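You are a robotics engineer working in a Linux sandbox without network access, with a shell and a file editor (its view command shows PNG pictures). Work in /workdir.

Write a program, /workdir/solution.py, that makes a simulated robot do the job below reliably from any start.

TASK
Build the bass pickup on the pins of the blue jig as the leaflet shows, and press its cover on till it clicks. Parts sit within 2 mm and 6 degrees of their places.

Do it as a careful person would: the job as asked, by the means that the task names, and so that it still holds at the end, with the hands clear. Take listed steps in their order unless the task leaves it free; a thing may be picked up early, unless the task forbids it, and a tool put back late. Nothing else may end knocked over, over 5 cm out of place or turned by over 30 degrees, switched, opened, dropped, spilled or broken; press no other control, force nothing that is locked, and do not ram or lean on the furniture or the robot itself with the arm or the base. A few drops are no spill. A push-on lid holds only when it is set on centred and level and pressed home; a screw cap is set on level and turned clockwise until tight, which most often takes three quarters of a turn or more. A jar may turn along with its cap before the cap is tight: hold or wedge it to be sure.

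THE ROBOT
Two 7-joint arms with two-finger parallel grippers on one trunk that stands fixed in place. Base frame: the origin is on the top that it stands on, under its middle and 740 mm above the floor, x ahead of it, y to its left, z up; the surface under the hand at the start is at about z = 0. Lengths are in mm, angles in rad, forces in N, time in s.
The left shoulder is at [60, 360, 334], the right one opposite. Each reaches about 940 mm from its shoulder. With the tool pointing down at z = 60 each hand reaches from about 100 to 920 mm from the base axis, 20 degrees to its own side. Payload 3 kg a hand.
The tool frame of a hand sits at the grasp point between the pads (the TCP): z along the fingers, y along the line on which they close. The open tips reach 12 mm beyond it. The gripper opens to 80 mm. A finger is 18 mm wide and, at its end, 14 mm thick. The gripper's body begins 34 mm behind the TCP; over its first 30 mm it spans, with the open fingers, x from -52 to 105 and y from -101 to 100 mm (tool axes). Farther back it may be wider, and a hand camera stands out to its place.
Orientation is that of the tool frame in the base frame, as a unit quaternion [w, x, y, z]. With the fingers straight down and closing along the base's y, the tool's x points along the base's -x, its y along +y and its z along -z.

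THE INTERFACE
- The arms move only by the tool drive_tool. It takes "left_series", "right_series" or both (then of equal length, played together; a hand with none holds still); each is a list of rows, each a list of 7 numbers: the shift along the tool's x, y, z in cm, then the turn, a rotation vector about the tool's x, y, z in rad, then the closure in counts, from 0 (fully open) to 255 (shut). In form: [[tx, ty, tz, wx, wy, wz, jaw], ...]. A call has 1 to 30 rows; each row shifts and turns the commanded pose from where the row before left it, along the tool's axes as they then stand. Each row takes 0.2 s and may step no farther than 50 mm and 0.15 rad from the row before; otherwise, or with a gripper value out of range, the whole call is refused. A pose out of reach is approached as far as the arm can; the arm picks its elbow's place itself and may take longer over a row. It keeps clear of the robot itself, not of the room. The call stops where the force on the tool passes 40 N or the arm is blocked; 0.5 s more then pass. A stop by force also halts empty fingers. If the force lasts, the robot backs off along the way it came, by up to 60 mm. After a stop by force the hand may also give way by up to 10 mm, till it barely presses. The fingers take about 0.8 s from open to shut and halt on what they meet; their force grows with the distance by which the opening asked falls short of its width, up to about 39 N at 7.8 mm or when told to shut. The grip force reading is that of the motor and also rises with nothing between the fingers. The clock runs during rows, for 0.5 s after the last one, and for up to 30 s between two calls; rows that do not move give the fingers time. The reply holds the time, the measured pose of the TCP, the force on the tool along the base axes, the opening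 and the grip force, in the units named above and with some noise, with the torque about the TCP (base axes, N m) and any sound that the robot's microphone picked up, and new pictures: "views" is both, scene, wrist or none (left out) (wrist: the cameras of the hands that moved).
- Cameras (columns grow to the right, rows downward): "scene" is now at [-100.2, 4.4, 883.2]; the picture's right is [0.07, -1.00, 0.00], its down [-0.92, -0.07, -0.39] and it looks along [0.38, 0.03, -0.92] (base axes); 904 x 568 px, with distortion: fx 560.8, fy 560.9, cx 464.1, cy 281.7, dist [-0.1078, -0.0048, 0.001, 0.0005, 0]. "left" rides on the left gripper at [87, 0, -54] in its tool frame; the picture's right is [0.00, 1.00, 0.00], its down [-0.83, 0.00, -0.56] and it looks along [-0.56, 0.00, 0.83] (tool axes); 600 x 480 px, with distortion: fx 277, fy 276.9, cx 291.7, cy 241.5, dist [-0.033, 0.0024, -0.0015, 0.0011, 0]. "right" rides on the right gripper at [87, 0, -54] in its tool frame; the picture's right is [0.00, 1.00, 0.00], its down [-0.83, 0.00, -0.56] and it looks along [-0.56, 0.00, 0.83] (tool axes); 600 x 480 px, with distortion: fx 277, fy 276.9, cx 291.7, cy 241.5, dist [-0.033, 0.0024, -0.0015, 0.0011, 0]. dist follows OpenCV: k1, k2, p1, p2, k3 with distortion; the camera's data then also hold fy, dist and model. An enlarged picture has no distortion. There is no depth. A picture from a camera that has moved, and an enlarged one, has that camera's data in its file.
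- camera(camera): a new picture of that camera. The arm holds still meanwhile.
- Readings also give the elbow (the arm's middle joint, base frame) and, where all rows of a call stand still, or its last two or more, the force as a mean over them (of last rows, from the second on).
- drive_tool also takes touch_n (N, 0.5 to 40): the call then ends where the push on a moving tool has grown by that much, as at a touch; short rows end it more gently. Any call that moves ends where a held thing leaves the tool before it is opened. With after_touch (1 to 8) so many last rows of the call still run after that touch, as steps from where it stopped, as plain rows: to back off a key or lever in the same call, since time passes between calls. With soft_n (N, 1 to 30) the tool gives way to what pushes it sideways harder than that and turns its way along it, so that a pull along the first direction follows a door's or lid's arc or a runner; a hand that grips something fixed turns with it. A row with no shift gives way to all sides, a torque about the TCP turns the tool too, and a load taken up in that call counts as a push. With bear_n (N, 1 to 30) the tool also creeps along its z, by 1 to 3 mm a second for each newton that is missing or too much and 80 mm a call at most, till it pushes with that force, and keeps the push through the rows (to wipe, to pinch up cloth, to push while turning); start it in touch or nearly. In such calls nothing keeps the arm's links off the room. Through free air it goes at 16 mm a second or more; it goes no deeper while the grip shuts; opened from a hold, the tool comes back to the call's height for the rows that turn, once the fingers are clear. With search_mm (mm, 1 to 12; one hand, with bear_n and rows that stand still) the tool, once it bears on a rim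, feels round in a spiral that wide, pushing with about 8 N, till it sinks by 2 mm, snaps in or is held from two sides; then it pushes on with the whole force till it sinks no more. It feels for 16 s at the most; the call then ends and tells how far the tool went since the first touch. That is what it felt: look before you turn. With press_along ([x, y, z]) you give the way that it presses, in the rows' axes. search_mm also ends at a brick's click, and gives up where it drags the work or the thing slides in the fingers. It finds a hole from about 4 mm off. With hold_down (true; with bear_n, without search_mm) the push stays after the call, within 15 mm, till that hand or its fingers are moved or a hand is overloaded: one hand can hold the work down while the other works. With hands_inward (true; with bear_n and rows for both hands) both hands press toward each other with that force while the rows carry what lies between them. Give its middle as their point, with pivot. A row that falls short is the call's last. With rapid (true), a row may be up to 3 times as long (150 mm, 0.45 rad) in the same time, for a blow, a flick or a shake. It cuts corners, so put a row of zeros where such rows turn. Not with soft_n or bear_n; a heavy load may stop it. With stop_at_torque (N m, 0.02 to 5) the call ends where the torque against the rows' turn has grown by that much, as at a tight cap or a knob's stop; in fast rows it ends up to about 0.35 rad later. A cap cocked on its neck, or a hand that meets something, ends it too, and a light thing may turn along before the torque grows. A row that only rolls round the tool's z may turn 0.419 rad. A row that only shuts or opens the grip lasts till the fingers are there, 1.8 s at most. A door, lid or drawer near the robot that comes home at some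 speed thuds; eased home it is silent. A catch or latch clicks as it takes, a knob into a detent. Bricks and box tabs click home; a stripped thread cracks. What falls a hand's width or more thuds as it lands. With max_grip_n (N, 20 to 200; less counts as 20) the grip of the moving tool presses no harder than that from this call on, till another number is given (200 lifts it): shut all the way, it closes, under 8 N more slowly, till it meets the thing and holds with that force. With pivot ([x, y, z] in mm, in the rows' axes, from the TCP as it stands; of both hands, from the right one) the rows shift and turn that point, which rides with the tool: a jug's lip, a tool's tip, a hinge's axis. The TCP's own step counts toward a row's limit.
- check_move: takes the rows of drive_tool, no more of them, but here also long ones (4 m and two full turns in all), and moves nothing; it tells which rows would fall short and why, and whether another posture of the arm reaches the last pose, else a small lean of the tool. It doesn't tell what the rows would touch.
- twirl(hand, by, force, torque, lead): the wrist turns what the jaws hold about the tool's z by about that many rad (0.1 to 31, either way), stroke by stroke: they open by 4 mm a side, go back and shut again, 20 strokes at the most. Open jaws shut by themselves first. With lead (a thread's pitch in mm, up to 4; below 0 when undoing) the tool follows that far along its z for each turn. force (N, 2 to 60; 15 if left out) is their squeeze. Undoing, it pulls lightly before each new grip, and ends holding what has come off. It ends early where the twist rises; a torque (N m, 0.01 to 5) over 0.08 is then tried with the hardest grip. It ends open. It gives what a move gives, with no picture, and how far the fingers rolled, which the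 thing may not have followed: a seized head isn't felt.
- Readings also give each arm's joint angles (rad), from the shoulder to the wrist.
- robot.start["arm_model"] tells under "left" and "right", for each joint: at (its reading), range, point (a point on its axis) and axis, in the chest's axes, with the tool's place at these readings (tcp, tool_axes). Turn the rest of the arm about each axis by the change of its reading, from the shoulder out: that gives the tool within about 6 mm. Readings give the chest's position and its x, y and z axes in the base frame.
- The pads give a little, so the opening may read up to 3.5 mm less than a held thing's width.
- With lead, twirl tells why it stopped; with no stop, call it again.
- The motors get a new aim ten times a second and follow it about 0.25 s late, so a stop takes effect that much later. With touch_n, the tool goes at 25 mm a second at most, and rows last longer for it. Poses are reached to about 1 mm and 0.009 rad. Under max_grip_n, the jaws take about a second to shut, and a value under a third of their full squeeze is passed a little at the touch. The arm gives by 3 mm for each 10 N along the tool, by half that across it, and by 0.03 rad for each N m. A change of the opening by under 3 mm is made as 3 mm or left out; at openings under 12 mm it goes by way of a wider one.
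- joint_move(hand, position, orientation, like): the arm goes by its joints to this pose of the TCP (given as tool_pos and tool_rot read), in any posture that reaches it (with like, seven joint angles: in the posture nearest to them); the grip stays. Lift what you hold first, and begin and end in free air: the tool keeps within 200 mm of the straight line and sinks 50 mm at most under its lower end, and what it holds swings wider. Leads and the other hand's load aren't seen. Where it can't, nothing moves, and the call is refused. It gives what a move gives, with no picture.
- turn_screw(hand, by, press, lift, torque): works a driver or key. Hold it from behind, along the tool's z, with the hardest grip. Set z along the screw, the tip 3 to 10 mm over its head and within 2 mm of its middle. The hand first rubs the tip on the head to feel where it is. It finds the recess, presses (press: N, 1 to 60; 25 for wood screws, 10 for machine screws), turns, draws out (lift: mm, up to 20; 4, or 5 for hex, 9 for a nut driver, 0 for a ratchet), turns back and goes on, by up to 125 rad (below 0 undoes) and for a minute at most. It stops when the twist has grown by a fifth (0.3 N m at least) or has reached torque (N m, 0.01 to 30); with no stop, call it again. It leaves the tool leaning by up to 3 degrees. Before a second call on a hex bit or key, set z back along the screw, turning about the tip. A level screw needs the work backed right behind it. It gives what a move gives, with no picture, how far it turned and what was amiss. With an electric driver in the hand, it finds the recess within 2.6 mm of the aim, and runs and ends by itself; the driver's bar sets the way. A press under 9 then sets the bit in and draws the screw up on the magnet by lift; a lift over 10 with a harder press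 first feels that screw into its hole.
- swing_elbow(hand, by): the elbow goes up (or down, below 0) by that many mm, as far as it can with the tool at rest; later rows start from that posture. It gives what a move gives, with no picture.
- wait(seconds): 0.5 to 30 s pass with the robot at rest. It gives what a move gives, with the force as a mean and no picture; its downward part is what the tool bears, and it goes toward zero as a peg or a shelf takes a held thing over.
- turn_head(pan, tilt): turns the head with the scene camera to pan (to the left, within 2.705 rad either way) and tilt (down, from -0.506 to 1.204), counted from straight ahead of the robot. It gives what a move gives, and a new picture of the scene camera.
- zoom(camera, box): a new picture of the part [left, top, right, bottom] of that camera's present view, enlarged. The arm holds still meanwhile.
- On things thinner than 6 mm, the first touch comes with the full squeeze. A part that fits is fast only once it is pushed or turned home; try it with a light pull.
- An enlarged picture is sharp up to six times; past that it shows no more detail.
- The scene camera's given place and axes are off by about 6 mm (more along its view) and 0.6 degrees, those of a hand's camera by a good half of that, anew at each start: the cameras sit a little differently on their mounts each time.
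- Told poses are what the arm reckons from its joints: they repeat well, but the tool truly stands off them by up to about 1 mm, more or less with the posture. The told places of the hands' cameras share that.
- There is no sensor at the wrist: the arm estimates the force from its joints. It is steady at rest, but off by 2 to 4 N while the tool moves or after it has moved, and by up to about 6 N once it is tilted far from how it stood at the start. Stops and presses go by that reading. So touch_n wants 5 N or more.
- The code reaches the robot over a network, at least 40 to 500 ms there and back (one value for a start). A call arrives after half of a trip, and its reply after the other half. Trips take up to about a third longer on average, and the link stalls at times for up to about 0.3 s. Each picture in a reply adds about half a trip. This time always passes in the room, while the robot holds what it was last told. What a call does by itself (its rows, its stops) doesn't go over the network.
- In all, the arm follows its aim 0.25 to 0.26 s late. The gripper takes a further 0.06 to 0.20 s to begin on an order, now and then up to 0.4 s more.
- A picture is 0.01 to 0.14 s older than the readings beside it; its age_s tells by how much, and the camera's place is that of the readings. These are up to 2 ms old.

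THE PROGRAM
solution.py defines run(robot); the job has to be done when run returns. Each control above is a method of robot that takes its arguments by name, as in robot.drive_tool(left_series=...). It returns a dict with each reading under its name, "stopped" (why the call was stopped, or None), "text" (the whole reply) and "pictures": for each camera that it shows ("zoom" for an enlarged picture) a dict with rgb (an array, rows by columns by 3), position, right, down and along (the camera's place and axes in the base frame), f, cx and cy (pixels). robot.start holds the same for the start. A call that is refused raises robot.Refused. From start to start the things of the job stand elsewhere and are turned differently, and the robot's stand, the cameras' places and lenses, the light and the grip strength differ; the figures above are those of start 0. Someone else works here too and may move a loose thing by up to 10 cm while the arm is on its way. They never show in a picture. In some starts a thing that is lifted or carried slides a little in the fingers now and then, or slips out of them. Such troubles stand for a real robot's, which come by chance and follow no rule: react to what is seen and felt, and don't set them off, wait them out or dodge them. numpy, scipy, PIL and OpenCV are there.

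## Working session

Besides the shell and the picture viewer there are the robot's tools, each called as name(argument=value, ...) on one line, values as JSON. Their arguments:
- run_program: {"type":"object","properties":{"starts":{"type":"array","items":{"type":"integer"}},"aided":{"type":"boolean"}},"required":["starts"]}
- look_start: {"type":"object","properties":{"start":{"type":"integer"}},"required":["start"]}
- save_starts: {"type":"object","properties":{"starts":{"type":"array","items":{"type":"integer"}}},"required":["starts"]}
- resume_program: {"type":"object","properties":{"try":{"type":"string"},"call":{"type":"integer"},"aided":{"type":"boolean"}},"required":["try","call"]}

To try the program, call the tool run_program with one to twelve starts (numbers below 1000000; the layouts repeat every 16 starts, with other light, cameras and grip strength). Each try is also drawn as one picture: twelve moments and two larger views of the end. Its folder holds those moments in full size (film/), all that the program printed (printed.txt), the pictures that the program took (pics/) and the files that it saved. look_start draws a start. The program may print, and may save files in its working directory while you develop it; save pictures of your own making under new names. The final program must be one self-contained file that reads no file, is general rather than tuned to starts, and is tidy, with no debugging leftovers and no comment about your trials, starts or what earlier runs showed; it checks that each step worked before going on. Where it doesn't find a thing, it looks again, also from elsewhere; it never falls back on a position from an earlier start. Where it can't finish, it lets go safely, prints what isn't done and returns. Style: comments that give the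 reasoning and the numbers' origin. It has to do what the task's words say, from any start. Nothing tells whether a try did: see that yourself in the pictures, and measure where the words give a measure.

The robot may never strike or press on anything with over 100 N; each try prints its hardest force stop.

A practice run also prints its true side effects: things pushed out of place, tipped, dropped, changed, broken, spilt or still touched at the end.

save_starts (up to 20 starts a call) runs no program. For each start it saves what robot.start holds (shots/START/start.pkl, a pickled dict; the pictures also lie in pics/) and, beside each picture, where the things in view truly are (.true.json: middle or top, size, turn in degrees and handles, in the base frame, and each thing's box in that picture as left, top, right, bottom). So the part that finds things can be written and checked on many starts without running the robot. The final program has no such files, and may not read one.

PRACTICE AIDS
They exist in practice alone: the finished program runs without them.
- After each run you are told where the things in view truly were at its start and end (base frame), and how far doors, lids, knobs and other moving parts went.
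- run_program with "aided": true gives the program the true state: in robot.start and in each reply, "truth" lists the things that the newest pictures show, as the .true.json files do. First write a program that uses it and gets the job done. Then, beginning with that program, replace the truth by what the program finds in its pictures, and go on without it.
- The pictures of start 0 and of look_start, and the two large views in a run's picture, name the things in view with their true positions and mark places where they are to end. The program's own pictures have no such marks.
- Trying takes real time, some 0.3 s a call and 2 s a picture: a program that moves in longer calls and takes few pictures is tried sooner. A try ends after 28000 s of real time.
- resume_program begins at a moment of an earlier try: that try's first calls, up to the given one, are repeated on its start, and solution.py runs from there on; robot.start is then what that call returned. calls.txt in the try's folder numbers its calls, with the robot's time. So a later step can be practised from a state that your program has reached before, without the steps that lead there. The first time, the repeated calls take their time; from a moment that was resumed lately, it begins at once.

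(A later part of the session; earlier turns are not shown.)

```bash
cd /workdir && wc -l dev/parts/*.py && cat dev/parts/70_plan.py
```

```text
   98 dev/parts/10_base.py
  104 dev/parts/20_shapes.py
  137 dev/parts/30_sight.py
  124 dev/parts/40_arm.py
  144 dev/parts/50_room.py
  165 dev/parts/55_survey.py
  267 dev/parts/60_motion.py
  228 dev/parts/70_plan.py
  218 dev/parts/75_eyes.py
  224 dev/parts/80_job.py
 1709 total
# ---------------------------------------------------------------- choosing how to take a part
# Where a part goes: place is in the axes of the thing it sits on. Its underside is entry mm over
# that place when it can first meet a rim. On its way there the fingertips are tips mm over its
# underside, and at one of the offsets from its middle.
Seat = namedtuple("Seat", "shape base place entry tips offsets")
# A way to get at a thing: the tool's pose on it, the width that the pads meet there (0 where the
# shut fingertips slide it), the opening on the way down, and how many mm the tips press down.
Grip = namedtuple("Grip", "bias tool width opening press", defaults=[0])
# A grip, the arm and its posture HOVER mm above, and the pose that the thing is to be brought to.
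Move = namedtuple("Move", "cost thing grip arm posture goal seated", defaults=[False])
# The width that the pads meet, and where along a part they may. Only the baseplate's end posts
# are high enough to grip.
GRIPS = {PLATE: (52.4, (38, -38)), SPACER: (6.8, (0, 20, -20, 37, -37)),
         MAGNET: (13.2, (0, 20, -20, 35, -35)), COIL: (23.7, (0, 19, -19, 32, -32)),
         POLE: (9.4, (0, 3.5, -3.5, 5.5, -5.5)), COVER: (57.2, (0, 20, -20, 38, -38))}


def fingertips(ground, yaw, offset, tips, lean):
    """The tool's pose with the fingertips' lowest edge tips mm over a level pose, and offset mm
    from it on the side away from the camera. A leaning pad grips near its low corner."""
    corner = -np.clip(lean / (30 * DEG), -1, 1) * 6
    height = tips + (9 - abs(corner)) * abs(np.sin(lean))
    return ground @ flat(0, 0, yaw) @ hand_pose((offset, 0, height), 0, lean) @ pose((-corner, 0, -TIP))


def hand_is_clear(tools, solids):
    """A quick test of the gripper's body alone against the room and the robot's fixed parts."""
    balls = np.array([np.c_[apply(tool, LINKS[6][:, :3]), LINKS[6][:, 3]] for tool in tools])
    return (solids.ball_gaps(balls) > 3) & (gaps(balls, KEEP_OFF) > SELF_GAP)


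class Planner:
    """Finds the next move for a part: straight to its seat if an upright grip serves at both
    ends, else first to an open spot, carried or, where no grip fits, dragged."""

    def __init__(self, room, arms):
        self.room, self.arms = room, arms
        self.spots = np.zeros((0, 2))     # where the table was seen to be bare
        self.failed = []                  # tool poses at which something went wrong
        self.ghosts = []                  # things that a close look did not bear out

    def doubted(self, thing):
        return sum(ghost.shape is thing.shape and apart(ghost.at, thing.at) < 12 for ghost in self.ghosts)

    def failures_at(self, thing):
        return sum(np.hypot(*(tool[:2, 3] - thing.middle[:2])) < 10 + thing.shape.size[0] / 2 for tool in self.failed)

    def penalty(self, tool):
        """A cost that steers away from failed poses: it halves within 6 mm or 0.3 rad of one."""
        return sum(2.5 / (1 + (apart(tool, failed) / 6) ** 2 + (between(tool, failed)[3:] ** 2).sum() / 0.3 ** 2)
                   for failed in self.failed if apart(tool, failed) < 40)

    def grips(self, thing, heights, offsets, leans, yaws=(0, 180)):
        """The grips that have room, best first."""
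        ground, solids, found = thing.ground, self.room.solids(thing), []
        if thing.shape is not POLE and not thing.upright:
            return []
        if thing.shape is POLE and thing.upright:
            # Any side will do; close by another thing or the robot, only those in line with that.
            near = min((t for t in self.room.things if t.shape is not POLE),
                       key=lambda t: Solids([(t.at, t.shape.boxes, 0)]).box_gaps(thing.at, POLE.boxes)[0])
            away = min(ground[:2, 3] - COLUMNS, key=np.linalg.norm)
            line = np.arctan2(*away[::-1]) if np.linalg.norm(away) < 135 else yaw_of(near.at)
            ground, yaws = flat(*ground[:2, 3], line, ground[2, 3]), np.arange(0, 360, 22.5)
        ways = list(itertools.product(yaws, offsets, heights, leans))
        tools = [fingertips(ground, yaw * DEG, offset, tips, lean * DEG) for yaw, offset, tips, lean in ways]
        for (yaw, offset, tips, lean), tool, clear in zip(ways, tools, hand_is_clear(tools, solids)):
            # A lying pole may be taken by its ends, or askew: the closing pads turn it.
            end_on, askew = not thing.upright and yaw % 180 == 90, not thing.upright and yaw % 90 > 0
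            width = POLE.size[2] if end_on else GRIPS[thing.shape][0]
            # The fingers come down 1.5 to 4 mm wide of each side.
            down, span = [shifted(tool, z=z) for z in (0, 10, 20)], width + 3 + 8 * askew
            gap = clear and not (end_on and offset) and solids.box_gaps(down, finger_boxes(width, span)).min()
            if gap > 1:
                # A part that reaches toward the camera is seen better.
                bias = (abs(offset) - offset / 3) / thing.shape.size[0] + abs(lean * DEG) + 0.2 * max(5 - gap, 0)
                bias += 0.03 * (tips - min(heights)) + (end_on or askew) + self.penalty(tool)
                found.append(Grip(bias, tool, width, span + min(2 * (gap - 1), 5)))
        return sorted(found, key=lambda grip: grip.bias)

    def reach(self, arm, tool, solids):
        """The posture above a tool pose from which the arm gets down to it, and its cost. A
        camera that leans low starts from higher up, where it sees distances well."""
        found = arm.best_postures([tool, shifted(tool, z=HOVER + 110 * max(-tool[2, 0], 0))], solids)
        return (found[0][1], found[1]) if found else (None, np.inf)

    def best_move(self, thing, grips, goals):
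        """The cheapest move by either arm, or None. goals(move, hold) gives a further cost and a
        pose for the thing when it is held so."""
        solids, moves, best = self.room.solids(thing), [], None
        for grip, arm in itertools.product(grips[:120], self.arms):
            posture, cost = self.reach(arm, grip.tool, solids) if len(moves) < 32 else (None, 0)
            if posture is not None:
                cost += grip.bias + 0.25 * min(abs(posture - arm.joints).max(), 2) + 0.3 * arm.parked
                moves.append(Move(cost, thing, grip, arm, posture, None))
        for move in sorted(moves, key=lambda m: m.cost):
            if not best or move.cost < best.cost:
                extra, goal = goals(move, inverse(move.grip.tool) @ thing.at)
                if goal is not None and (not best or move.cost + extra < best.cost):
                    best = move._replace(cost=move.cost + extra, goal=goal)
        return best

    def seat_grips(self, thing, seat):
        return self.grips(thing, [seat.tips], seat.offsets, [0])

    def to_seat(self, thing, seat):
        solids, known = self.room.solids(thing), {}

        def goals(move, hold):
            # Every part fits either way round, and a pole with any turn about its axis.
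            spun = yaw_of(hand_pose((0, 0, 0), 0) @ hold) if thing.shape is POLE else 0
            ways = []
            for yaw in (0, np.pi):
                goal = seat.base.at @ pose(seat.place) @ flat(0, 0, yaw + spun)
                tool = goal @ inverse(hold)
                key = move.arm, *np.round(tool[:3], 1).ravel()
                if key not in known:
                    known[key] = self.reach(move.arm, shifted(tool, z=seat.entry / 2), solids)
                above, cost = known[key]
                if above is not None:
                    ways.append((1.5 * cost + 0.1 * abs(above - move.posture).max() + self.penalty(tool), goal))
            return min(ways, key=lambda way: way[0], default=(0, None))

        move = thing.upright and self.best_move(thing, self.seat_grips(thing, seat), goals)
        return move and move._replace(seated=True)

    def open_spot(self, arm, posture, thing, hold, rest):
        """A pose for a held thing, resting as given on an open spot that this arm reaches; or None."""
        solids = self.room.solids(thing)
        balls = np.c_[self.spots, np.tile((5, thing.shape.size.max() / 2), (len(self.spots), 1))]
        room = self.room.solids(thing, floor=-200).ball_gaps(balls[:, None])
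        # Both arms work best midway between the robot and the leaflets. A lying pole needs room
        # for a hand that leans low over it.
        awkward = np.hypot(*(self.spots - (310, 0.2 * arm.model.shoulder[1])).T) + np.maximum(self.spots[:, 0] - 350, 0)
        order = np.argsort(awkward + 6 * np.maximum((40 if rest[2, 2] ** 2 > 0.5 else 110) - room, 0))
        for spot in self.spots[order[room[order] > 20]][:24:3]:
            ways = []
            for yaw in np.arange(0, 360, 30) * DEG:
                goal = flat(*spot, yaw) @ rest
                tool = goal @ inverse(hold)
                if hand_is_clear([tool], solids)[0] and solids.box_gaps(tool, finger_boxes(0, 30))[0] > 3:
                    above, cost = self.reach(arm, tool, solids)
                    if above is not None:
                        ways.append((cost + 0.1 * abs(above - posture).max() + self.penalty(tool), goal))
            if ways:
                return min(ways, key=lambda way: way[0])[1]
        return None

    def carried(self, thing, _=None):
        """A move by any grip to an open spot."""
        heights = [3.5] if thing.shape is not POLE else [8, 12, 16] if thing.upright else [1.5]
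        grips = self.grips(thing, heights, GRIPS[thing.shape][1], (0, 15, -15, 30, -28, 45, 51, 55, 60),
                           (0, 180) if thing.upright else (0, 22, 90, 158, 180, 202, 270, 338))
        rest = inverse(thing.ground) @ thing.at
        return self.best_move(thing, grips, lambda move, hold: (0, self.open_spot(move.arm, move.posture, thing, hold, rest)))

    def stood_up(self, thing, _=None):
        """The gripper's body keeps off the table from a lean of -33 degrees to one of 51. Taken at
        one and set down at the other, a lying pole is 6 degrees from upright; it stands up to 17."""
        def goals(move, hold):
            turned = hand_pose((0, 0, 0), 0, -33 * DEG) @ hold
            low_end = apply(turned, [(0, 0, 0), (0, 0, POLE.size[2])])
            x, y, z = low_end[low_end[:, 2].argmin()]
            return 0, self.open_spot(move.arm, move.posture, thing, hold, shifted(turned, -x, -y, 0.4 - z))

        return not thing.upright and self.best_move(thing, self.grips(thing, [1.0], [5], [51]), goals)

    def dragged(self, thing, seat):
        """A move that slides a part with the shut fingertips to where a grip fits. That takes the
        gripper's short side, not its long one, near whatever was in the way. The tips push from
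        behind or, where they have no room, press on the top. A push also tips a part off its
        narrow side. A spacer is nearly square: only a press rolls it over, and always does."""
        if thing.shape in (POLE, PLATE):
            return None
        solids, start, grips = self.room.solids(thing), thing.at, []
        ground = flat(*thing.middle[:2], yaw_of(start))
        side = apply(inverse(ground), thing.corners())[:, 1].max()
        top = thing.middle[2] + thing.shape.size[2 if thing.upright else 1] / 2
        for yaw, lean, on_top in itertools.product((90, 270), (0, -8, -16, -25), (False, True)):
            # 6 mm down its side, a leaning finger's face lies about as far from its pad's point.
            offset, tips = (0, top) if on_top else (side + 11.5 + 0.1 * lean, top - 6)
            tool = fingertips(ground, yaw * DEG, offset, tips, lean * DEG)
            gap = hand_is_clear([tool], solids)[0] and solids.box_gaps(tool, finger_boxes(0))[0]
            if gap > 1 and (thing.shape is not SPACER or on_top != thing.upright):
                # 2.5 mm of the arm's give are about 8 N.
                grips.append(Grip(0.04 * abs(lean) + 1.5 * on_top + self.penalty(tool), tool, 0, 0, 2.5 * on_top))
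        tight = min(solids.box_gaps(shifted(start, z=3), thing.shape.boxes)[0] - 0.5, 4)

        def goals(move, hold):
            ways = range(-90, 91, 15) if move.grip.press else range(-30, 31, 15)
            for far, way in sorted(itertools.product(range(25, 160, 15), ways), key=lambda s: s[0] + 0.3 * abs(s[1])):
                step = far * flat(0, 0, yaw_of(move.grip.tool) + way * DEG)[:2, 0]
                path = [shifted(start, *(step * share)) for share in np.linspace(0, 1, far // 6)]
                tools = [at @ inverse(hold) for at in path]
                if (solids.box_gaps([shifted(at, z=3) for at in path], thing.shape.boxes).min() > tight
                        and solids.box_gaps(tools, finger_boxes(0)).min() > 1 and hand_is_clear(tools, solids).all()):
                    # It may lag behind the fingers, so a grip has to fit 10 mm short of the end, too.
                    fits = True
                    for thing.at in (shifted(ground, *step), shifted(ground, *step - 10 * unit(step))):
                        fits = fits and self.seat_grips(thing, seat)
                    thing.at = start
                    if fits and move.arm.best_postures(tools[::3], solids):
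                        return 0, path[-1]
            return 0, None

        return self.best_move(thing, sorted(grips, key=lambda grip: grip.bias), goals)

    def next_move(self, seat):
        """The next move toward getting a part onto this seat."""
        # The nearest go first, which clears the way to the others; those that gave trouble last.
        things = sorted(self.room.loose(seat.shape),
                        key=lambda t: apart(t.at, seat.base.at) + 1000 * (self.failures_at(t) + self.doubted(t)))
        if not things:
            raise Setback(f"no loose {seat.shape.name} is in sight")
        for thing in things:
            # An easy move costs 1 or 2. A dear one is weighed against the ways that take longer.
            moves = []
            for detour, way in enumerate((self.to_seat, self.stood_up, self.carried, self.dragged)):
                move = all(cost > 3 + detour for cost, _ in moves) and way(thing, seat)
                if move:
                    moves.append((move.cost + detour, move))
            if moves:
                return min(moves, key=lambda priced: priced[0])[1]
        for thing in sorted(self.room.loose(*GRIPS), key=lambda t: apart(t.at, things[0].at)):
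            move = thing not in things and apart(thing.at, things[0].at) < 150 and self.carried(thing)
            if move:
                return move
        raise Setback(f"no grip fits the {seat.shape.name}")
```

```bash
cd /workdir && cat dev/parts/10_base.py dev/parts/20_shapes.py; cat dev/s5.py
```

```text
import itertools
from collections import namedtuple

import cv2
import numpy as np
from scipy.optimize import linprog
from scipy.sparse.csgraph import dijkstra
from scipy.spatial.transform import Rotation

# ---------------------------------------------------------------- poses
# A pose is a 4 x 4 matrix in the base frame, lengths in mm.
DEG = np.pi / 180
SIDES = (-1, 1)


def pose(xyz=(0, 0, 0), turn=(0, 0, 0)):
    """The pose with this place and this rotation vector."""
    out = np.eye(4)
    out[:3, :3] = Rotation.from_rotvec(turn).as_matrix()
    out[:3, 3] = xyz
    return out


def flat(x, y, yaw=0.0, z=0.0):
    """The pose of a thing that stands level."""
    return pose((x, y, z), (0, 0, yaw))


def inverse(a):
    out = np.eye(4)
    out[:3, :3] = a[:3, :3].T
    out[:3, 3] = -a[:3, :3].T @ a[:3, 3]
    return out


def apply(a, points):
    return np.asarray(points, float) @ a[:3, :3].T + a[:3, 3]


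def between(a, b):
    """Shift and rotation vector from pose a to pose b, in a's axes."""
    step = inverse(a) @ b
    return np.r_[step[:3, 3], Rotation.from_matrix(step[:3, :3]).as_rotvec()]


def moved(a, step):
    """The reverse of between()."""
    return a @ pose(step[:3], step[3:])


def shifted(a, x=0.0, y=0.0, z=0.0):
    """Pose a, shifted along the base's axes."""
    return pose((x, y, z)) @ a


def blend(a, b, share):
    return moved(a, between(a, b) * share)


def yaw_of(a):
    return np.arctan2(a[1, 0], a[0, 0])


def level(a):
    """Pose a without its tilt."""
    return flat(*a[:2, 3], yaw_of(a), a[2, 3])


def apart(a, b):
    """Distance of two poses in plan."""
    return np.hypot(*(a[:2, 3] - b[:2, 3]))


def unit(v):
    return v / np.maximum(np.linalg.norm(v, axis=-1, keepdims=True), 1e-9)


def wrap(angle, period=2 * np.pi):
    return (angle + period / 2) % period - period / 2


def spin(axis, angles):
    """A stack of rotation matrices about y (axis 1) or z (axis 2)."""
    i, j = (axis + 1) % 3, (axis + 2) % 3
    out = np.zeros(np.shape(angles) + (3, 3))
    out[..., axis, axis] = 1
    out[..., i, i] = out[..., j, j] = np.cos(angles)
    out[..., j, i] = np.sin(angles)
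    out[..., i, j] = -np.sin(angles)
    return out


def hand_pose(xyz, yaw, lean=0.0):
    """The tool pointing down. At yaw 0 its camera is on the robot's side; a lean above 0
    lifts the camera, one below 0 lowers it."""
    return pose(xyz, (0, 0, yaw)) @ pose(turn=(0, np.pi + lean, 0))


# ---------------------------------------------------------------- shapes
MIRRORS = np.array([(a, b, 1) for a in SIDES for b in SIDES], float)


class Shape:
    """A thing as a body (boxes) and as a camera sees it (points on its edges). Its x runs along
    it, and its origin is the middle of its underside.

    boxes are (x0, x1, y0, y1, z0, z1, radius of the corners in plan), rings are level circles
    (x, y, z, radius, and how many degrees the two faces there look up); both are mirrored in x and y.
    An edge point is a row: the middle of its fillet, its direction, the normals of the two faces
    that meet there, and the fillet's radius."""

    def __init__(self, name, size, boxes=None, rings=(), fillet=0.3, pitch=4.0):
        self.name, self.size = name, np.array(size, float)
        length, width, height = size
        if boxes is None:
            boxes = [(-length / 2, length / 2, -width / 2, width / 2, 0, height, fillet)]
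        boxes = np.unique([[*np.sort(np.reshape(box[:6], (3, 2)).T * mirror, 0).ravel(), box[6]]
                           for box in boxes for mirror in MIRRORS], axis=0)
        self.boxes = boxes[:, :6].reshape(-1, 2, 3)
        rows = [row for box, corner in zip(self.boxes, boxes[:, 6])
                for row in self.box_edges(box, corner, fillet, pitch)]
        for x, y, z, radius, *ups in {(a * r[0], b * r[1], *r[2:]) for r in rings for a, b, _ in MIRRORS}:
            for angle in np.arange(15, 360, 30 if radius < 3 else 20) * DEG:
                out = np.array([np.cos(angle), np.sin(angle), 0])
                faces = np.ravel([out * np.cos(up * DEG) + (0, 0, np.sin(up * DEG)) for up in ups])
                rows.append([*(radius * out + (x, y, z)), -out[1], out[0], 0, *faces, 0])
        self.edges = np.array(sorted(rows))

    def box_edges(self, box, corner, fillet, pitch):
        for along, ends in itertools.product(range(3), itertools.product((0, 1), (0, 1))):
            across = [axis for axis in range(3) if axis != along]
            faces = np.eye(3)[across] * np.take(SIDES, ends)[:, None]
            first, last = box[:, along] + np.array([1, -1]) * (1 + (corner if along < 2 else 0))
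            if last < first or along == 2 and corner > fillet:
                continue
            count = int((last - first) / pitch) + 3
            for place in first + (last - first) * (np.arange(count) + 0.5) / count:
                point = np.full(3, place)
                point[across] = box[ends, across]
                # An edge stands free where three of the four quarters round it are air.
                quarters = point + 0.1 * MIRRORS[:, :2] @ faces
                if ((quarters[:, None] > self.boxes[:, 0]) & (quarters[:, None] < self.boxes[:, 1])
                        ).all(2).any(1).sum() == 1:
                    yield [*(point - fillet * faces.sum(0)), *np.eye(3)[along], *faces.ravel(), fillet]

    def outline(self, eye):
        """The edge points that face an eye, and their directions. On a fillet the edge lies where
        the sight line grazes it; a wide fillet seen full on shows no edge."""
        middle, along, one, two, radius = np.split(self.edges, [3, 6, 9, 12], axis=1)
        a, b = (((eye - middle) * face).sum(1, keepdims=True) for face in (one, two))
        grazed = a * b < 0
        points = middle + radius * unit(np.where(grazed, one * abs(b) + two * abs(a), one + two))
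        seen = (grazed | (a > 0) & (radius < 1))[:, 0]
        if len(self.boxes) > 1:
            seen &= ~hidden(points, eye, self.boxes, -0.25 - 0.45 * radius.max())
        return points[seen], along[seen]


def hidden(points, eye, boxes, grown):
    """Whether the sight line from each point to the eye runs through one of the boxes."""
    ray = (eye - points)[:, None] + 1e-9
    thin = (boxes[:, 1] - boxes[:, 0]) / 2 - 0.2
    grown = np.maximum(grown, -thin)
    a, b = (boxes[:, 0] - grown - points[:, None]) / ray, (boxes[:, 1] + grown - points[:, None]) / ray
    enter, leave = np.minimum(a, b).max(2), np.maximum(a, b).min(2)
    return ((leave > np.maximum(enter, 0.01)) & (enter < 1)).any(1)


# All sizes were measured in enlarged pictures of the hand cameras.
PIN_X, POLE_XS, ROW_Y = 57.0, (-28.5, -9.5, 9.5, 28.5), 12.2
JIG = Shape("jig", (184, 80.4, 19.3), fillet=2.5, pitch=6,
            boxes=[(-70.3, 70.3, -40.2, 40.2, -2, 19.3, 2.5), (60, 92.1, -11.9, 11.9, -3, 2.7, 0),
                   (55.6, 58.4, -1.4, 1.4, 10, 27.3, 9)],
            rings=[(PIN_X, 0, 28.3, 1.1, 45, 90), (PIN_X, 0, 27.3, 2.0, 0, 45)])
PLATE = Shape("baseplate", (129, 57.2, 14.4), pitch=7, rings=[(PIN_X, 0, 1.9, 2.4, 90, 90)],
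              boxes=[(-48.6, 48.6, -28.6, 28.6, 0, 1.9, 1.5), (40, 64.5, -9, 9, 0, 1.9, 3.5),   # floor, ears
                     (44.6, 46.2, -26.2, 26.2, 0, 14.4, 0), (34.1, 46.2, 24.7, 26.2, 0, 14.4, 0),  # walls
                     (-45, 45, 24.7, 26.2, 0, 4.8, 0), (-45, 45, 7.2, 17.1, 0, 4.8, 0)])       # lips, strips
SPACER = Shape("spacer", (88, 6.8, 7.8), fillet=0.4, pitch=5)
MAGNET = Shape("magnet", (88, 13.2, 7.9), fillet=0.4, pitch=5)
COIL = Shape("coil", (88, 23.7, 13), fillet=0.2, rings=[(x, 0, 13, 5.06, 90, 90) for x in POLE_XS],
             boxes=[(-44, 44, -11.85, 11.85, 0, 1.2, 6), (-44, 44, -11.85, 11.85, 11.8, 13, 6),
                    (-41, 41, -10.5, 10.5, 0.5, 12.5, 99)])
COVER = Shape("cover", (97.2, 57.2, 24.1), fillet=1.2,
              rings=[(x, ROW_Y, 24.1, 5.6, 90, 90) for x in POLE_XS])
BLOCK = Shape("block", (136, 70, 14), fillet=1.0, pitch=6, rings=[(x, 18, 14, 5.2, 90, 90) for x in (17, 51)])
# A square bar whose fillets are half as wide as itself is a cylinder.
POLE = Shape("pole", (9.4, 9.4, 24), fillet=4.7, pitch=3,
             rings=[(0, 0, 24, 3.75, 45, 90), (0, 0, 23, 4.7, 0, 45),
                    (0, 0, 1, 4.7, 0, -45), (0, 0, 0, 3.75, -45, -90)])


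class OpenFingers:
    """The sharp edges of the open fingers that their own camera sees, in the tool's axes."""
    size = np.array([18, 108, 15])
    lines = np.array([[(8.7, 49.45, -4.5), (8.7, 49.45, 6)], [(8.7, 54.4, -4), (8.7, 54.4, 6)],
                      [(8, 48.5, -5.4), (-8, 48.5, -5.4)], [(-8.85, 42, -5.4), (-8.95, 47.4, -5.4)],
                      [(8.7, 43, 9.65), (8.7, 52, 9.75)], [(8.7, 50, -5.75), (8.7, 53.6, -5.75)]])

    def outline(self, _):
        a, b = np.vstack([self.lines, self.lines * (1, -1, 1)]).swapaxes(0, 1)
        return np.vstack(np.linspace(a, b, 10)), np.tile(unit(b - a), (10, 1))
__n=__name__; __name__='x'
exec(open('/workdir/dev/s4.py').read())
import os
class FakeRobot:
    def __init__(s,rd): s.start=rd
def world(n):
    f='/workdir/dev/cache%d.pkl'%n
    if not os.path.exists(f):
        M=make(n); F=M.find({**COUNTS,POLE:8},[]); T=[t for t in truth(n) if t['name'] in NAMES]
        off=np.median([min((f.middle[:2]-t['centre'][:2] for t in T if NAMES[t['name']] is f.shape),key=np.linalg.norm) for f in F if f.shape not in(JIG,BLOCK,POLE)],0)
        D=flat(*-off); things=[]
        for t in T: things.append((NAMES[t['name']].name,flat(*t['centre'][:2],t['yaw']*DEG)@(lying(POLE) if t['tilt']>45 else LEVEL)))
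        for t in F:
            t.at=D@t.at
            if not t.upright and t.support>.43 and t.middle[0]>20 and abs(t.middle[1])<380:
                for i,(nm,a) in enumerate(things):
                    if nm=='pole' and np.hypot(*(Thing(POLE,a).middle-t.middle)[:2])<10: things[i]=('pole',flat(*Thing(POLE,a).middle[:2],yaw_of(t.ground))@lying(POLE))
            if t.upright and t.support>.6 and abs(t.middle[1])<450 and not any(nm==t.shape.name and np.hypot(*(Thing(t.shape,a).middle-t.middle)[:2])<12 for nm,a in things) and not (t.shape is POLE and t.middle[1]>300): things.append((t.shape.name,flat(*t.at[:2,3],yaw_of(t.at))))
        if not any(nm=='block' for nm,_ in things): things.append(('block',flat(F[0].at[0,3]-90,F[0].at[1,3]-160,np.pi/2)))
        fx=[(D@a,b,d) for a,b,d in M.fixtures()]
        ok=cv2.erode(np.uint8(M.bare),np.ones((15,15)))[::16,::16]>0
        pickle.dump((things,fx,M.places[::16,::16][ok][:,:2]-off,log(n)['rd']),open(f,'wb'))
    things,fx,spots,rd=pickle.load(open(f,'rb'))
    SH={s.name:s for s in COUNTS}
    room=Room(); room.fixtures=fx; room.things=[Thing(SH[nm],a) for nm,a in things]
    arms=[Arm(FakeRobot(rd),s,room,dict(rd)) for s in('left','right')]; arms[0].other,arms[1].other=arms[1],arms[0]
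    P=Planner(room,arms); P.spots=spots
    return room,arms,P
def seats(jig):
    plate=yield Seat(PLATE,jig,(0,0,19.3),9,4,[-38])
    for s in SIDES: yield Seat(SPACER,plate,(0,s*20.95,1.9),12.5,3.6,[0,20,-20])
    yield Seat(MAGNET,plate,(0,0,1.9),12.5,5,[0,20,-20])
    c1=yield Seat(COIL,plate,(0,-12.2,9.8),4.6,6,[0,19,-19])
    c2=yield Seat(COIL,plate,(0,12.2,9.8),13,10,[0,19,-19])
    for c in(c1,c2):
        for x in POLE_XS: yield Seat(POLE,c,(x,0,-5),18,17,GRIPS[POLE][1])
    yield Seat(COVER,plate,(0,0,1.9),27,8,[0])
def lean_of(T): return np.arcsin(T[2,0])/DEG
if __n=='__main__':
  for n in map(int,sys.argv[1:]):
    room,arms,P=world(n); jig=room.loose(JIG)[0]; jig.fitted=True; g=seats(jig); th=None; out=[]; T0=time.time()
    while True:
        try: seat=g.send(th)
        except StopIteration: break
        for k in range(6):
            t0=time.time()
            try: m=P.next_move(seat)
            except Setback as e:
                out.append('\n     <<%s %.0fs>>'%(e,time.time()-t0)); th=(room.loose(seat.shape) or [Thing(POLE,LEVEL)])[0]; break
            th=m.thing
            if m.seated: out.append('%s%s%.1f'%(seat.shape.name[0],m.arm.side[0].upper(),m.cost)); break
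            out.append('\n     <%s %s%s: %s %s lean %.0f cost %.1f to %s tilt %.0f %.0fs>'%(th.shape.name,th.middle[:2].round(),'' if th.upright else ' LYING','carry' if m.grip.width else 'DRAG z%.0f'%(m.grip.tool[2,3]-th.shape.size[2]),m.arm.side,lean_of(m.grip.tool),m.cost,m.goal[:2,3].round(),np.arccos(np.clip(m.goal[2,2],-1,1))/DEG,time.time()-t0))
            out.append('yaw %.0f fix %.0f near %s'%(yaw_of(th.ground)/DEG,Solids([(a,b,0) for a,b,_ in room.fixtures]).box_gaps(th.at,th.shape.boxes)[0],sorted((round(Solids([(t.at,t.shape.boxes,0)]).box_gaps(th.at,th.shape.boxes)[0]),t.shape.name) for t in room.things if t is not th)[:2]))
            th.at=m.goal
            if th.shape is POLE and abs(th.at[2,2])>.7: th.at=flat(*th.middle[:2])
        th.at=seat.base.at@pose(seat.place); th.fitted=True
    print(n%16,'%.0fs'%(time.time()-T0),*out,flush=True)
```

```bash
cd /workdir && cat dev/parts/75_eyes.py dev/parts/80_job.py
```

```text
# ---------------------------------------------------------------- keeping track of the room
# What lies about, big things first: what is found hides and rules out what is looked for later.
COUNTS = {JIG: 1, BLOCK: 1, COVER: 1, PLATE: 1, COIL: 2, MAGNET: 1, SPACER: 2, POLE: 8}
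TABLE = (-20, -1000), (680, 520)
# From where a camera may look at a thing's long side, in degrees round it.
SQUARE, ASLANT = (90, 270), (55, 125, 235, 305)


def patch(xs, ys):
    """The corners of a rectangle on the table."""
    return np.array([(x, y, 0) for x in xs for y in ys], float)


class Eyes:
    """Keeps the room up to date: roughly by the scene camera, finely by the hands' cameras."""

    def __init__(self, robot, room, arms, planner):
        self.robot, self.room, self.arms, self.planner = robot, room, arms, planner
        self.scene = np.eye(4)            # from the told scene camera to the true one, in plan
        self.doubt = 25.0                 # 6 mm and 0.6 degrees, twice over, seen from 900 mm
        lens = robot.start["pictures"]["scene"]
        eye, along = np.array(lens["position"]), np.array(lens["along"])
        self.centre = (eye - along * eye[2] / along[2])[:2]   # of the work: where the head looks

    def hiders(self, arm, view, *but):
        return self.room.hiders(*but) + [(view.tool, finger_boxes(arm.width))]

    def calibrate(self, arm):
        """Find where the hand's camera truly sits, from how it sees its own open fingers."""
        fingers = OpenFingers()
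        points = fingers.outline(None)[0]
        views = [arm.look(apply(arm.tool, points[points[:, 1] * side > 0]), 9) for side in SIDES]
        for view in views:
            view.pose, view.eye = CAMERA, CAMERA[:3, 3]
        # Its told place is off by about 2 mm across its view and 5 mm along it: search five times that.
        guesses = [np.mean([sweep(fingers, pose(along * CAMERA[:3, 2]), view, [], 12, 0) for view in views], 0)
                   for along in np.arange(-24, 25, 3)]
        at, support = best_fit(fingers, guesses, (4, 4, 4, 0.35, 0.35, 0.35), views, (), 1.2)
        if support < 0.6:
            raise Setback(f"the {arm.side} camera does not make out its fingers")
        arm.mount = inverse(CAMERA) @ inverse(at) @ CAMERA

    # ---- from afar
    def scene_view(self, points=None):
        lens = self.robot.start["pictures"]["scene"]
        size, centre = np.array(lens["rgb"].shape[1::-1]), np.array([lens["cx"], lens["cy"]])
        low, high = size * 0, size
        if points is not None:
            ray = (View(lens, self.scene @ told_camera(lens)).pixels(points) - centre) / lens["f"]
            uv = centre + ray * lens["f"] * (1 + lens["dist"][0] * np.minimum((ray ** 2).sum(1, keepdims=True), 1.5))
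            low, high = np.clip(uv.min(0), 0, size - 60), np.clip(uv.max(0), 60, size)
        picture = self.robot.zoom(camera="scene", box=[*low.tolist(), *high.tolist()])["pictures"]["zoom"]
        return View(picture, self.scene @ told_camera(picture))

    def map(self, views, hiders=()):
        spheres = [MAST[MAST[:, 2] < 400], BASES] + [np.hstack(arm.model.spheres(arm.joints))[0] for arm in self.arms]
        return Map(views, *TABLE, self.centre, np.vstack(spheres), hiders)

    def maps(self):
        """The table as the scene camera sees it; then, for what the arms' bases hide from that
        one, as each hand sees it when it looks back at its base, and when it looks ahead."""
        for arm in self.arms:
            arm.travel(PARKED)
        tiles = [patch(xs, self.centre[1] + np.array(ys))
                 for xs in ((-10, 320), (280, 610)) for ys in ((-540, -30), (-110, 400))]
        table = self.map([self.scene_view(points) for points in tiles + [None]])
        self.room.fixtures = [(at, boxes, doubt + self.doubt) for at, boxes, doubt in table.fixtures()]
        self.planner.spots = table.spots()
        yield table
        for (turn, bands), arm in itertools.product(((-np.pi, ((-20, 230), (190, 440))), (0, ((350, 620),))), self.arms):
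            arm.set_opening(80)
            arm.travel(PARKED + np.eye(7)[6] * turn)
            views = [arm.look(patch(xs, arm.model.shoulder[1] + np.array(ys)), 0)
                     for xs in bands for ys in ((-350, -90), (-130, 130), (90, 350))]
            table = self.map(views, [(views[0].tool, finger_boxes(80))])
            arm.travel(PARKED)
            yield table

    def survey(self, counts):
        """Find the loose things anew. One that a close look did not bear out is kept as something
        to steer round, but the search goes on as if it were missing."""
        before, tables = self.room.things, []
        things = [t for t in before if t.perched or t.fitted]

        def missing():
            return {shape: count - sum(t.shape is shape and not self.planner.doubted(t) for t in things)
                    for shape, count in counts.items()}

        for table in self.maps():
            self.planner.ghosts = [ghost for ghost in self.planner.ghosts if not table.is_bare(ghost)]
            wanted = missing()
            for thing in self.planner.ghosts:
                wanted[thing.shape] += wanted[thing.shape] > 0
            things += table.find(wanted, things)
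            # What is not made out stays where it was last seen, unless the table is bare there.
            for thing in before:
                if missing().get(thing.shape, 0) > 0 and not (table.is_bare(thing) or any(map(thing.overlaps, things))):
                    things.append(thing)
            self.room.things, before = things, []
            if max(missing().values()) <= 0:
                break
            tables.append(table)
        for table, shape in itertools.product(tables, self.room.fallen):
            sure = [t for t in things if t.shape is not shape or not self.planner.doubted(t)]
            thing = missing()[shape] > 0 and table.find_fallen(shape, sure)
            if thing:
                self.room.things = things = sure + [thing]
                self.planner.ghosts = [ghost for ghost in self.planner.ghosts if ghost.shape is not shape]
        # A part's own place is a spot, too, once it is lifted.
        own = [t.middle[:2] for t in self.room.loose(*GRIPS) if not t.perched]
        self.planner.spots = np.vstack([self.planner.spots, *own])

    def find_jig(self):
        """Find the jig and measure it by hand; the difference corrects the scene camera."""
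        self.survey({JIG: 1})
        if not self.room.things:
            raise Setback("the jig is not in sight")
        jig = self.room.things[0]
        seen, arm = level(jig.at), self.view_from_side(jig, 60)
        for radius in (40, 4):
            view = arm.look(jig.corners(), radius)
            if not jig.measure(view, self.hiders(arm, view, jig), radius, 3 * DEG):
                raise Setback("the jig does not show from close by")
        jig.fitted = True
        self.scene, self.doubt = flat(0, 0, 0, -jig.at[2, 3]) @ level(jig.at) @ inverse(seen) @ flat(0, 0, 0, seen[2, 3]), 0.0
        self.centre = jig.at[:2, 3]
        return jig

    # ---- from close by
    def view_from_side(self, thing, tips, yaws=SQUARE + ASLANT):
        """Bring a hand over a thing with its camera beside it, where heights show best."""
        solids, ways = self.room.solids(), []
        for arm, yaw in itertools.product(self.arms, yaws):
            posture, cost = self.planner.reach(arm, fingertips(level(thing.at), yaw * DEG, -15, tips, 0), solids)
            if posture is not None:
                ways.append((cost + 0.3 * abs(posture - arm.joints).max() + 2 * arm.parked + 2 * (yaw in ASLANT), arm, posture))
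        if not ways:
            raise Setback("no hand gets a view of the jig")
        _, arm, posture = min(ways, key=lambda way: way[0])
        arm.other.travel(PARKED)
        arm.set_opening(80)
        arm.travel(posture)
        return arm

    def disbelieve(self, thing):
        self.room.things.remove(thing)
        self.planner.ghosts.append(thing)

    def examine(self, arm, thing):
        """Measure a loose thing from above it, and with it those round it."""
        view, rough = arm.look(thing.corners(), 30), thing.middle
        if not any(thing.measure(view, self.hiders(arm, view, thing), radius, 6 * DEG) for radius in (11, 25)):
            self.disbelieve(thing)
            raise Setback(f"the {thing.shape.name} is not where it was seen")
        self.planner.ghosts = [ghost for ghost in self.planner.ghosts if apart(ghost.at, thing.at) > 12]
        error, thing.exact = (thing.middle - rough)[:2] * (not thing.exact), True
        near = [t for t in self.room.things if not (t.exact or t.fitted) and apart(t.at, thing.at) < 60 + t.shape.size[0]]
        if near:
            view = arm.look(np.vstack([t.corners() for t in near]), 6)
        for other in near:
            other.at = shifted(other.at, *error * (np.hypot(*error) < 6))
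            if view.shows(other.corners()).mean() > 0.7:
                other.exact = other.measure(view, self.hiders(arm, view, other), 6, 3 * DEG)

    def check_hold(self, arm):
        """Measure the held part in the fingers. It can slide along the pads and turn between them."""
        thing = arm.held
        view = arm.look(thing.corners(), 8)
        hiders, round_ = self.hiders(arm, view, thing), thing.shape is POLE
        at, support = fit(thing.shape, view.tool @ arm.hold, (1.5, 1.5, 0.6, 1, 1, 0.01) if round_ else (1.5, 1, 0.6, 1, 0.25, 1),
                          [view], hiders, 1.2)
        if support < 0.8:
            slides = itertools.product((0, -2.5, 2.5, -5, 5), (0, 2.5, 5), (0, -4, 4, -8, 8))
            guesses = [view.tool @ pose((x, 0, 8 + z), (0, turn * DEG, 0)) @ pose((0, 0, -8)) @ arm.hold for x, z, turn in slides]
            slid = best_fit(thing.shape, guesses, (2, 2, 2, 3, 3, 0.01) if round_ else (3, 1, 2, 1, 3, 1), [view], hiders, 2.0)
            at, support = slid if slid[1] > support + 0.08 else (at, support)
        if support < 0.55:
            raise Setback(f"the {thing.shape.name} does not show in the fingers")
        arm.hold = inverse(view.tool) @ at
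        thing.at = arm.tool @ arm.hold

    def check_base(self, arm, base, *but):
        """Measure what a part goes on. All that sits on the jig moves with it, since the looks
        differ by the errors of arm and camera."""
        view = arm.look(base.corners(), 6)
        hiders = self.hiders(arm, view, base, *but)
        guess = sweep(base.shape, level(base.at), view, hiders, 3, DEG)
        at, support = fit(base.shape, guess, (3, 3, 0.7, 0.2, 0.2, 2), [view], hiders, 0.8)
        if support < 0.55:
            raise Setback(f"the {base.shape.name} does not show on the jig")
        change = at @ inverse(base.at)
        for thing in self.room.things:
            if thing.fitted:
                thing.at = change @ thing.at

    def check_seat(self, thing, seat):
        """Measure a part that was let go over its place, and again from elsewhere if it seems
        off. Whether it sits there: a rim that it may have caught on lifts one end by 3 mm or more."""
        thing.at, thing.perched, shown = seat.base.at @ pose(seat.place), True, False
        doubt = (0.3, 0.3, 2, 1, 1, 0.01) if thing.shape is POLE else (0.6, 0.3, 1.5, 0.5, 2, 0.3)
        for yaws in (SQUARE + ASLANT, ASLANT):
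            arm = self.view_from_side(seat.base, 15, yaws)
            self.check_base(arm, seat.base)
            goal = seat.base.at @ pose(seat.place)
            guesses = [shifted(goal, z=z) for z in np.arange(0, seat.entry + 2, 2)]
            view = arm.look(np.vstack([thing.corners(at) for at in guesses]), 5)
            hiders = self.hiders(arm, view, thing)
            at, support = fit(thing.shape, goal, doubt, [view], hiders, 1.2)
            if support < 0.8:
                raised = best_fit(thing.shape, guesses, doubt, [view], hiders, 2.0)
                at, support = raised if raised[1] > support + 0.08 else (at, support)
            if support > 0.55:
                thing.at, shown = at, True
                if apart(at, goal) < 1.8 and abs(thing.corners() - thing.corners(goal))[:, 2].max() < 2:
                    return True
        if not shown and not thing.fitted:
            self.room.lose(thing)
        return False
# ---------------------------------------------------------------- the job
# Where to try again when a part meets a rim: mm along and across it, about its play in the seat.
NUDGES = ((0, 0), (0, 0), (0.7, 0), (-0.7, 0), (0, 0.5), (0, -0.5), (1.4, 0), (-1.4, 0))
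PLAY = 5.0
ROUNDS = 8


class Unfinished(Exception):
    """A step failed in every round."""


class Job:
    """Builds the pickup part by part, with one arm at a time."""

    def __init__(self, robot):
        self.robot, self.room, readings = robot, Room(), dict(robot.start)
        self.arms = [Arm(robot, side, self.room, readings) for side in ("right", "left")]
        self.arms[0].other, self.arms[1].other = self.arms[::-1]
        self.planner = Planner(self.room, self.arms)
        self.eyes = Eyes(robot, self.room, self.arms, self.planner)
        self.stale = True                 # the table has to be looked over before the next move

    def build(self):
        """The leaflet's steps. The places follow from the parts' sizes."""
        # Until the leaflets are seen, the hands keep out of the room that they may take.
        self.room.fixtures = [(LEVEL, np.array([[(450, -900, 0), (900, 900, 270)]]), 0)]
        for arm in self.arms:
            self.insist(f"setting up the {arm.side} arm", self.set_up, arm)
        jig = self.insist("finding the jig", self.eyes.find_jig)
        plate = self.fit_part(Seat(PLATE, jig, (0, 0, 19.3), entry=9, tips=4, offsets=[-38]))
        for side in SIDES:
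            self.fit_part(Seat(SPACER, plate, (0, side * 20.95, 1.9), entry=12.5, tips=3.6, offsets=[0, 20, -20]))
        self.fit_part(Seat(MAGNET, plate, (0, 0, 1.9), entry=12.5, tips=5, offsets=[0, 20, -20]))
        # One finger of the second coil comes down over the first, so that coil is held higher.
        coils = [self.fit_part(Seat(COIL, plate, (0, -ROW_Y, 9.8), entry=4.6, tips=6, offsets=[0, 19, -19])),
                 self.fit_part(Seat(COIL, plate, (0, ROW_Y, 9.8), entry=13, tips=10, offsets=[0, 19, -19]))]
        for coil, x in itertools.product(coils, POLE_XS):
            self.fit_part(Seat(POLE, coil, (x, 0, -5), entry=18, tips=17, offsets=GRIPS[POLE][1]))
        seat = Seat(COVER, plate, (0, 0, 1.9), entry=27, tips=8, offsets=[0])
        self.insist("checking the cover", self.eyes.check_seat, self.fit_part(seat), seat)

    def insist(self, what, step, *details):
        """Repeat a step till it gives a result, from cleared hands after each setback."""
        troubled = False
        for _ in range(ROUNDS):
            try:
                if troubled:
                    self.clear_hands()
                troubled, result = False, step(*details)
                if result:
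                    return result
            except (Setback, self.robot.Refused) as why:
                print(f"{what}: {why}")
                troubled = self.stale = True
        raise Unfinished(what)

    def set_up(self, arm):
        arm.drive((shifted(arm.aim, z=max(0, 350 - arm.aim[2, 3])), 40))
        arm.travel(PARKED)
        self.eyes.calibrate(arm)
        return True

    def fit_part(self, seat):
        thing = self.insist(f"fitting the {seat.shape.name}", self.make_move, seat)
        print(f"the {seat.shape.name} is fitted")
        return thing

    def make_move(self, seat):
        """One move toward filling a seat. Gives the part once it sits there."""
        if self.stale:
            self.eyes.survey(COUNTS)
            self.stale = False
        move = self.planner.next_move(seat)
        try:
            move = self.approach(move, seat)
            (self.take if move.grip.width else self.drag)(move)
            if move.arm.held:
                return self.insert(move, seat) if move.seated else self.put_down(move.arm, move.goal)
        except Setback:
            self.planner.failed.append(move.grip.tool)
            raise

    # ---- getting hold of a part
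    def approach(self, move, seat):
        """Bring a hand over a part and look at it, till the best move starts from right there."""
        for _ in range(5):
            arm, last = move.arm, move
            arm.other.travel(PARKED)
            arm.set_opening(80)
            arm.travel(move.posture)
            self.eyes.examine(arm, move.thing)
            move = self.planner.next_move(seat)
            if move.thing is last.thing and move.arm is arm:
                arm.travel(move.posture)
                return move
        raise Setback("each look changes the plan")

    def come_down(self, move):
        """Lower the fingers from the hover to the grip, feeling for anything in their way."""
        arm, tool = move.arm, move.grip.tool
        arm.opening = move.grip.opening
        arm.drive((shifted(tool, z=HOVER), 10), (shifted(tool, z=HOVER), 10))
        if not arm.can_drive(tool):
            raise Setback("the arm cannot get down to it")
        arm.drive((shifted(tool, z=6), 5), (tool, 3), touch_n=8)
        if np.linalg.norm(between(tool, arm.tool)[:3]) > 2:
            raise Setback("the fingers met something on their way down")

    def take(self, move):
        arm, thing = move.arm, move.thing
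        self.come_down(move)
        arm.set_opening(0)
        # The pads give, so the opening reads up to 3.5 mm less than the width.
        if not -3.5 < arm.width - move.grip.width < 1.5:
            arm.set_opening(max(move.grip.opening, arm.width + 5))
            self.eyes.disbelieve(thing)
            raise Setback(f"the fingers did not close on the {thing.shape.name}")
        # Only its width tells a spacer that lies on its side: 7.8 reads as 6.5, and 6.8 as 5.5.
        if thing.shape is SPACER and arm.width > 6:
            thing.at = thing.at @ lying(SPACER)
            arm.set_opening(move.grip.opening)
        else:
            arm.take_up(thing)
        arm.rise()

    def drag(self, move):
        arm = move.arm
        self.come_down(move)
        start = shifted(move.grip.tool, z=-move.grip.press)
        end = move.goal @ inverse(move.thing.at) @ start
        reply = arm.drive((start, 1), (end, 4), touch_n=20)
        # The tips draw back first, so that they do not lift the part's edge.
        arm.drive((shifted(arm.aim, *unit(start[:2, 3] - end[:2, 3]) * 3 * (not move.grip.press)), 2))
        arm.rise()
        # Whether the part came along shows only in a new look; if not, the next try differs.
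        self.planner.failed.append(move.grip.tool)
        self.room.lose(move.thing)
        self.stale = True
        if reply["stopped"]:
            raise Setback("the drag was stopped")

    # ---- getting rid of it
    def carry(self, arm, goal):
        """Bring the held part to HOVER mm over a pose, and see how it lies in the fingers then."""
        posture, _ = self.planner.reach(arm, goal @ inverse(arm.hold), self.room.solids(arm.held))
        if posture is None:
            raise Setback("the arm cannot bring it there")
        arm.travel(posture)

    def put_down(self, arm, goal):
        thing = arm.held
        self.carry(arm, goal)
        tool = goal @ inverse(arm.hold)
        arm.drive((shifted(tool, z=8), 5), (shifted(tool, z=-0.7), 1.5), touch_n=8)
        arm.let_go(12)
        arm.rise()
        stands = thing.shape is POLE and abs(goal[2, 2]) > 0.7
        thing.at, thing.exact, thing.perched = flat(*thing.middle[:2]) if stands else goal, False, False

    def lower(self, move, seat):
        """Lower the held part into its seat, as far as the fingers have room."""
        arm, thing, base = move.arm, move.thing, seat.base
        place = inverse(base.at) @ move.goal
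        self.carry(arm, shifted(move.goal, z=seat.entry / 2))
        for nudge in NUDGES:
            self.eyes.check_hold(arm)
            self.eyes.check_base(arm, base)
            goal = base.at @ flat(*nudge) @ place
            tool, heights = goal @ inverse(arm.hold), np.arange(0, seat.entry, 0.25)
            room = self.room.solids(thing).box_gaps([shifted(tool, z=z) for z in heights],
                                                    finger_boxes(move.grip.width, move.grip.width + PLAY))
            low = heights[np.argmax(room > min(0.4, room.max() - 0.01))]
            arm.drive((shifted(tool, z=seat.entry + 15), 5), (shifted(tool, z=seat.entry + 2), 4),
                      (shifted(tool, z=low), 1.5), touch_n=12)
            short = thing.at[2, 3] - goal[2, 3] - low
            if thing.shape is COVER and short < 4.5:
                arm.drive(*[(arm.aim, 1)] * 12, bear_n=28)
            if arm.clicked if thing.shape is COVER else short < 1.6:
                return
            arm.rise()
        raise Setback(f"the {thing.shape.name} does not go in")

    def insert(self, move, seat):
        arm, thing = move.arm, move.thing
        try:
            self.lower(move, seat)
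            arm.let_go(PLAY)
        except Setback:
            # A part that slips out right over its seat may well have fallen into it.
            if arm.held or thing.shape is COVER or apart(thing.at, move.goal) > 5:
                raise
            self.room.things.append(thing)
        arm.rise()
        # A cover that has clicked is never taken again: the pickup would come off the jig with it.
        thing.fitted = thing.shape is COVER or self.eyes.check_seat(thing, seat)
        if not thing.fitted:
            raise Setback(f"the {thing.shape.name} does not sit at its place")
        return thing

    def clear_hands(self):
        """Lift the hands away, and put what they hold on an open spot."""
        for arm in self.arms:
            if arm.tool[2, 3] < 90:
                arm.rise()
            if arm.held:
                goal = self.planner.open_spot(arm, arm.joints, arm.held, arm.hold, arm.rest)
                if goal is None:
                    raise Setback(f"there is no room to put the {arm.held.shape.name} down")
                self.put_down(arm, goal)
        for arm in self.arms:
            arm.travel(PARKED)


def run(robot):
    job = Job(robot)
    try:
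        job.build()
        print("the pickup is built and its cover has clicked")
    except Unfinished as step:
        print(f"not done: {step}, and the steps after it")
    try:
        job.insist("clearing the hands", lambda: job.clear_hands() or True)
    except Unfinished as step:
        print(f"not done: {step}")
```

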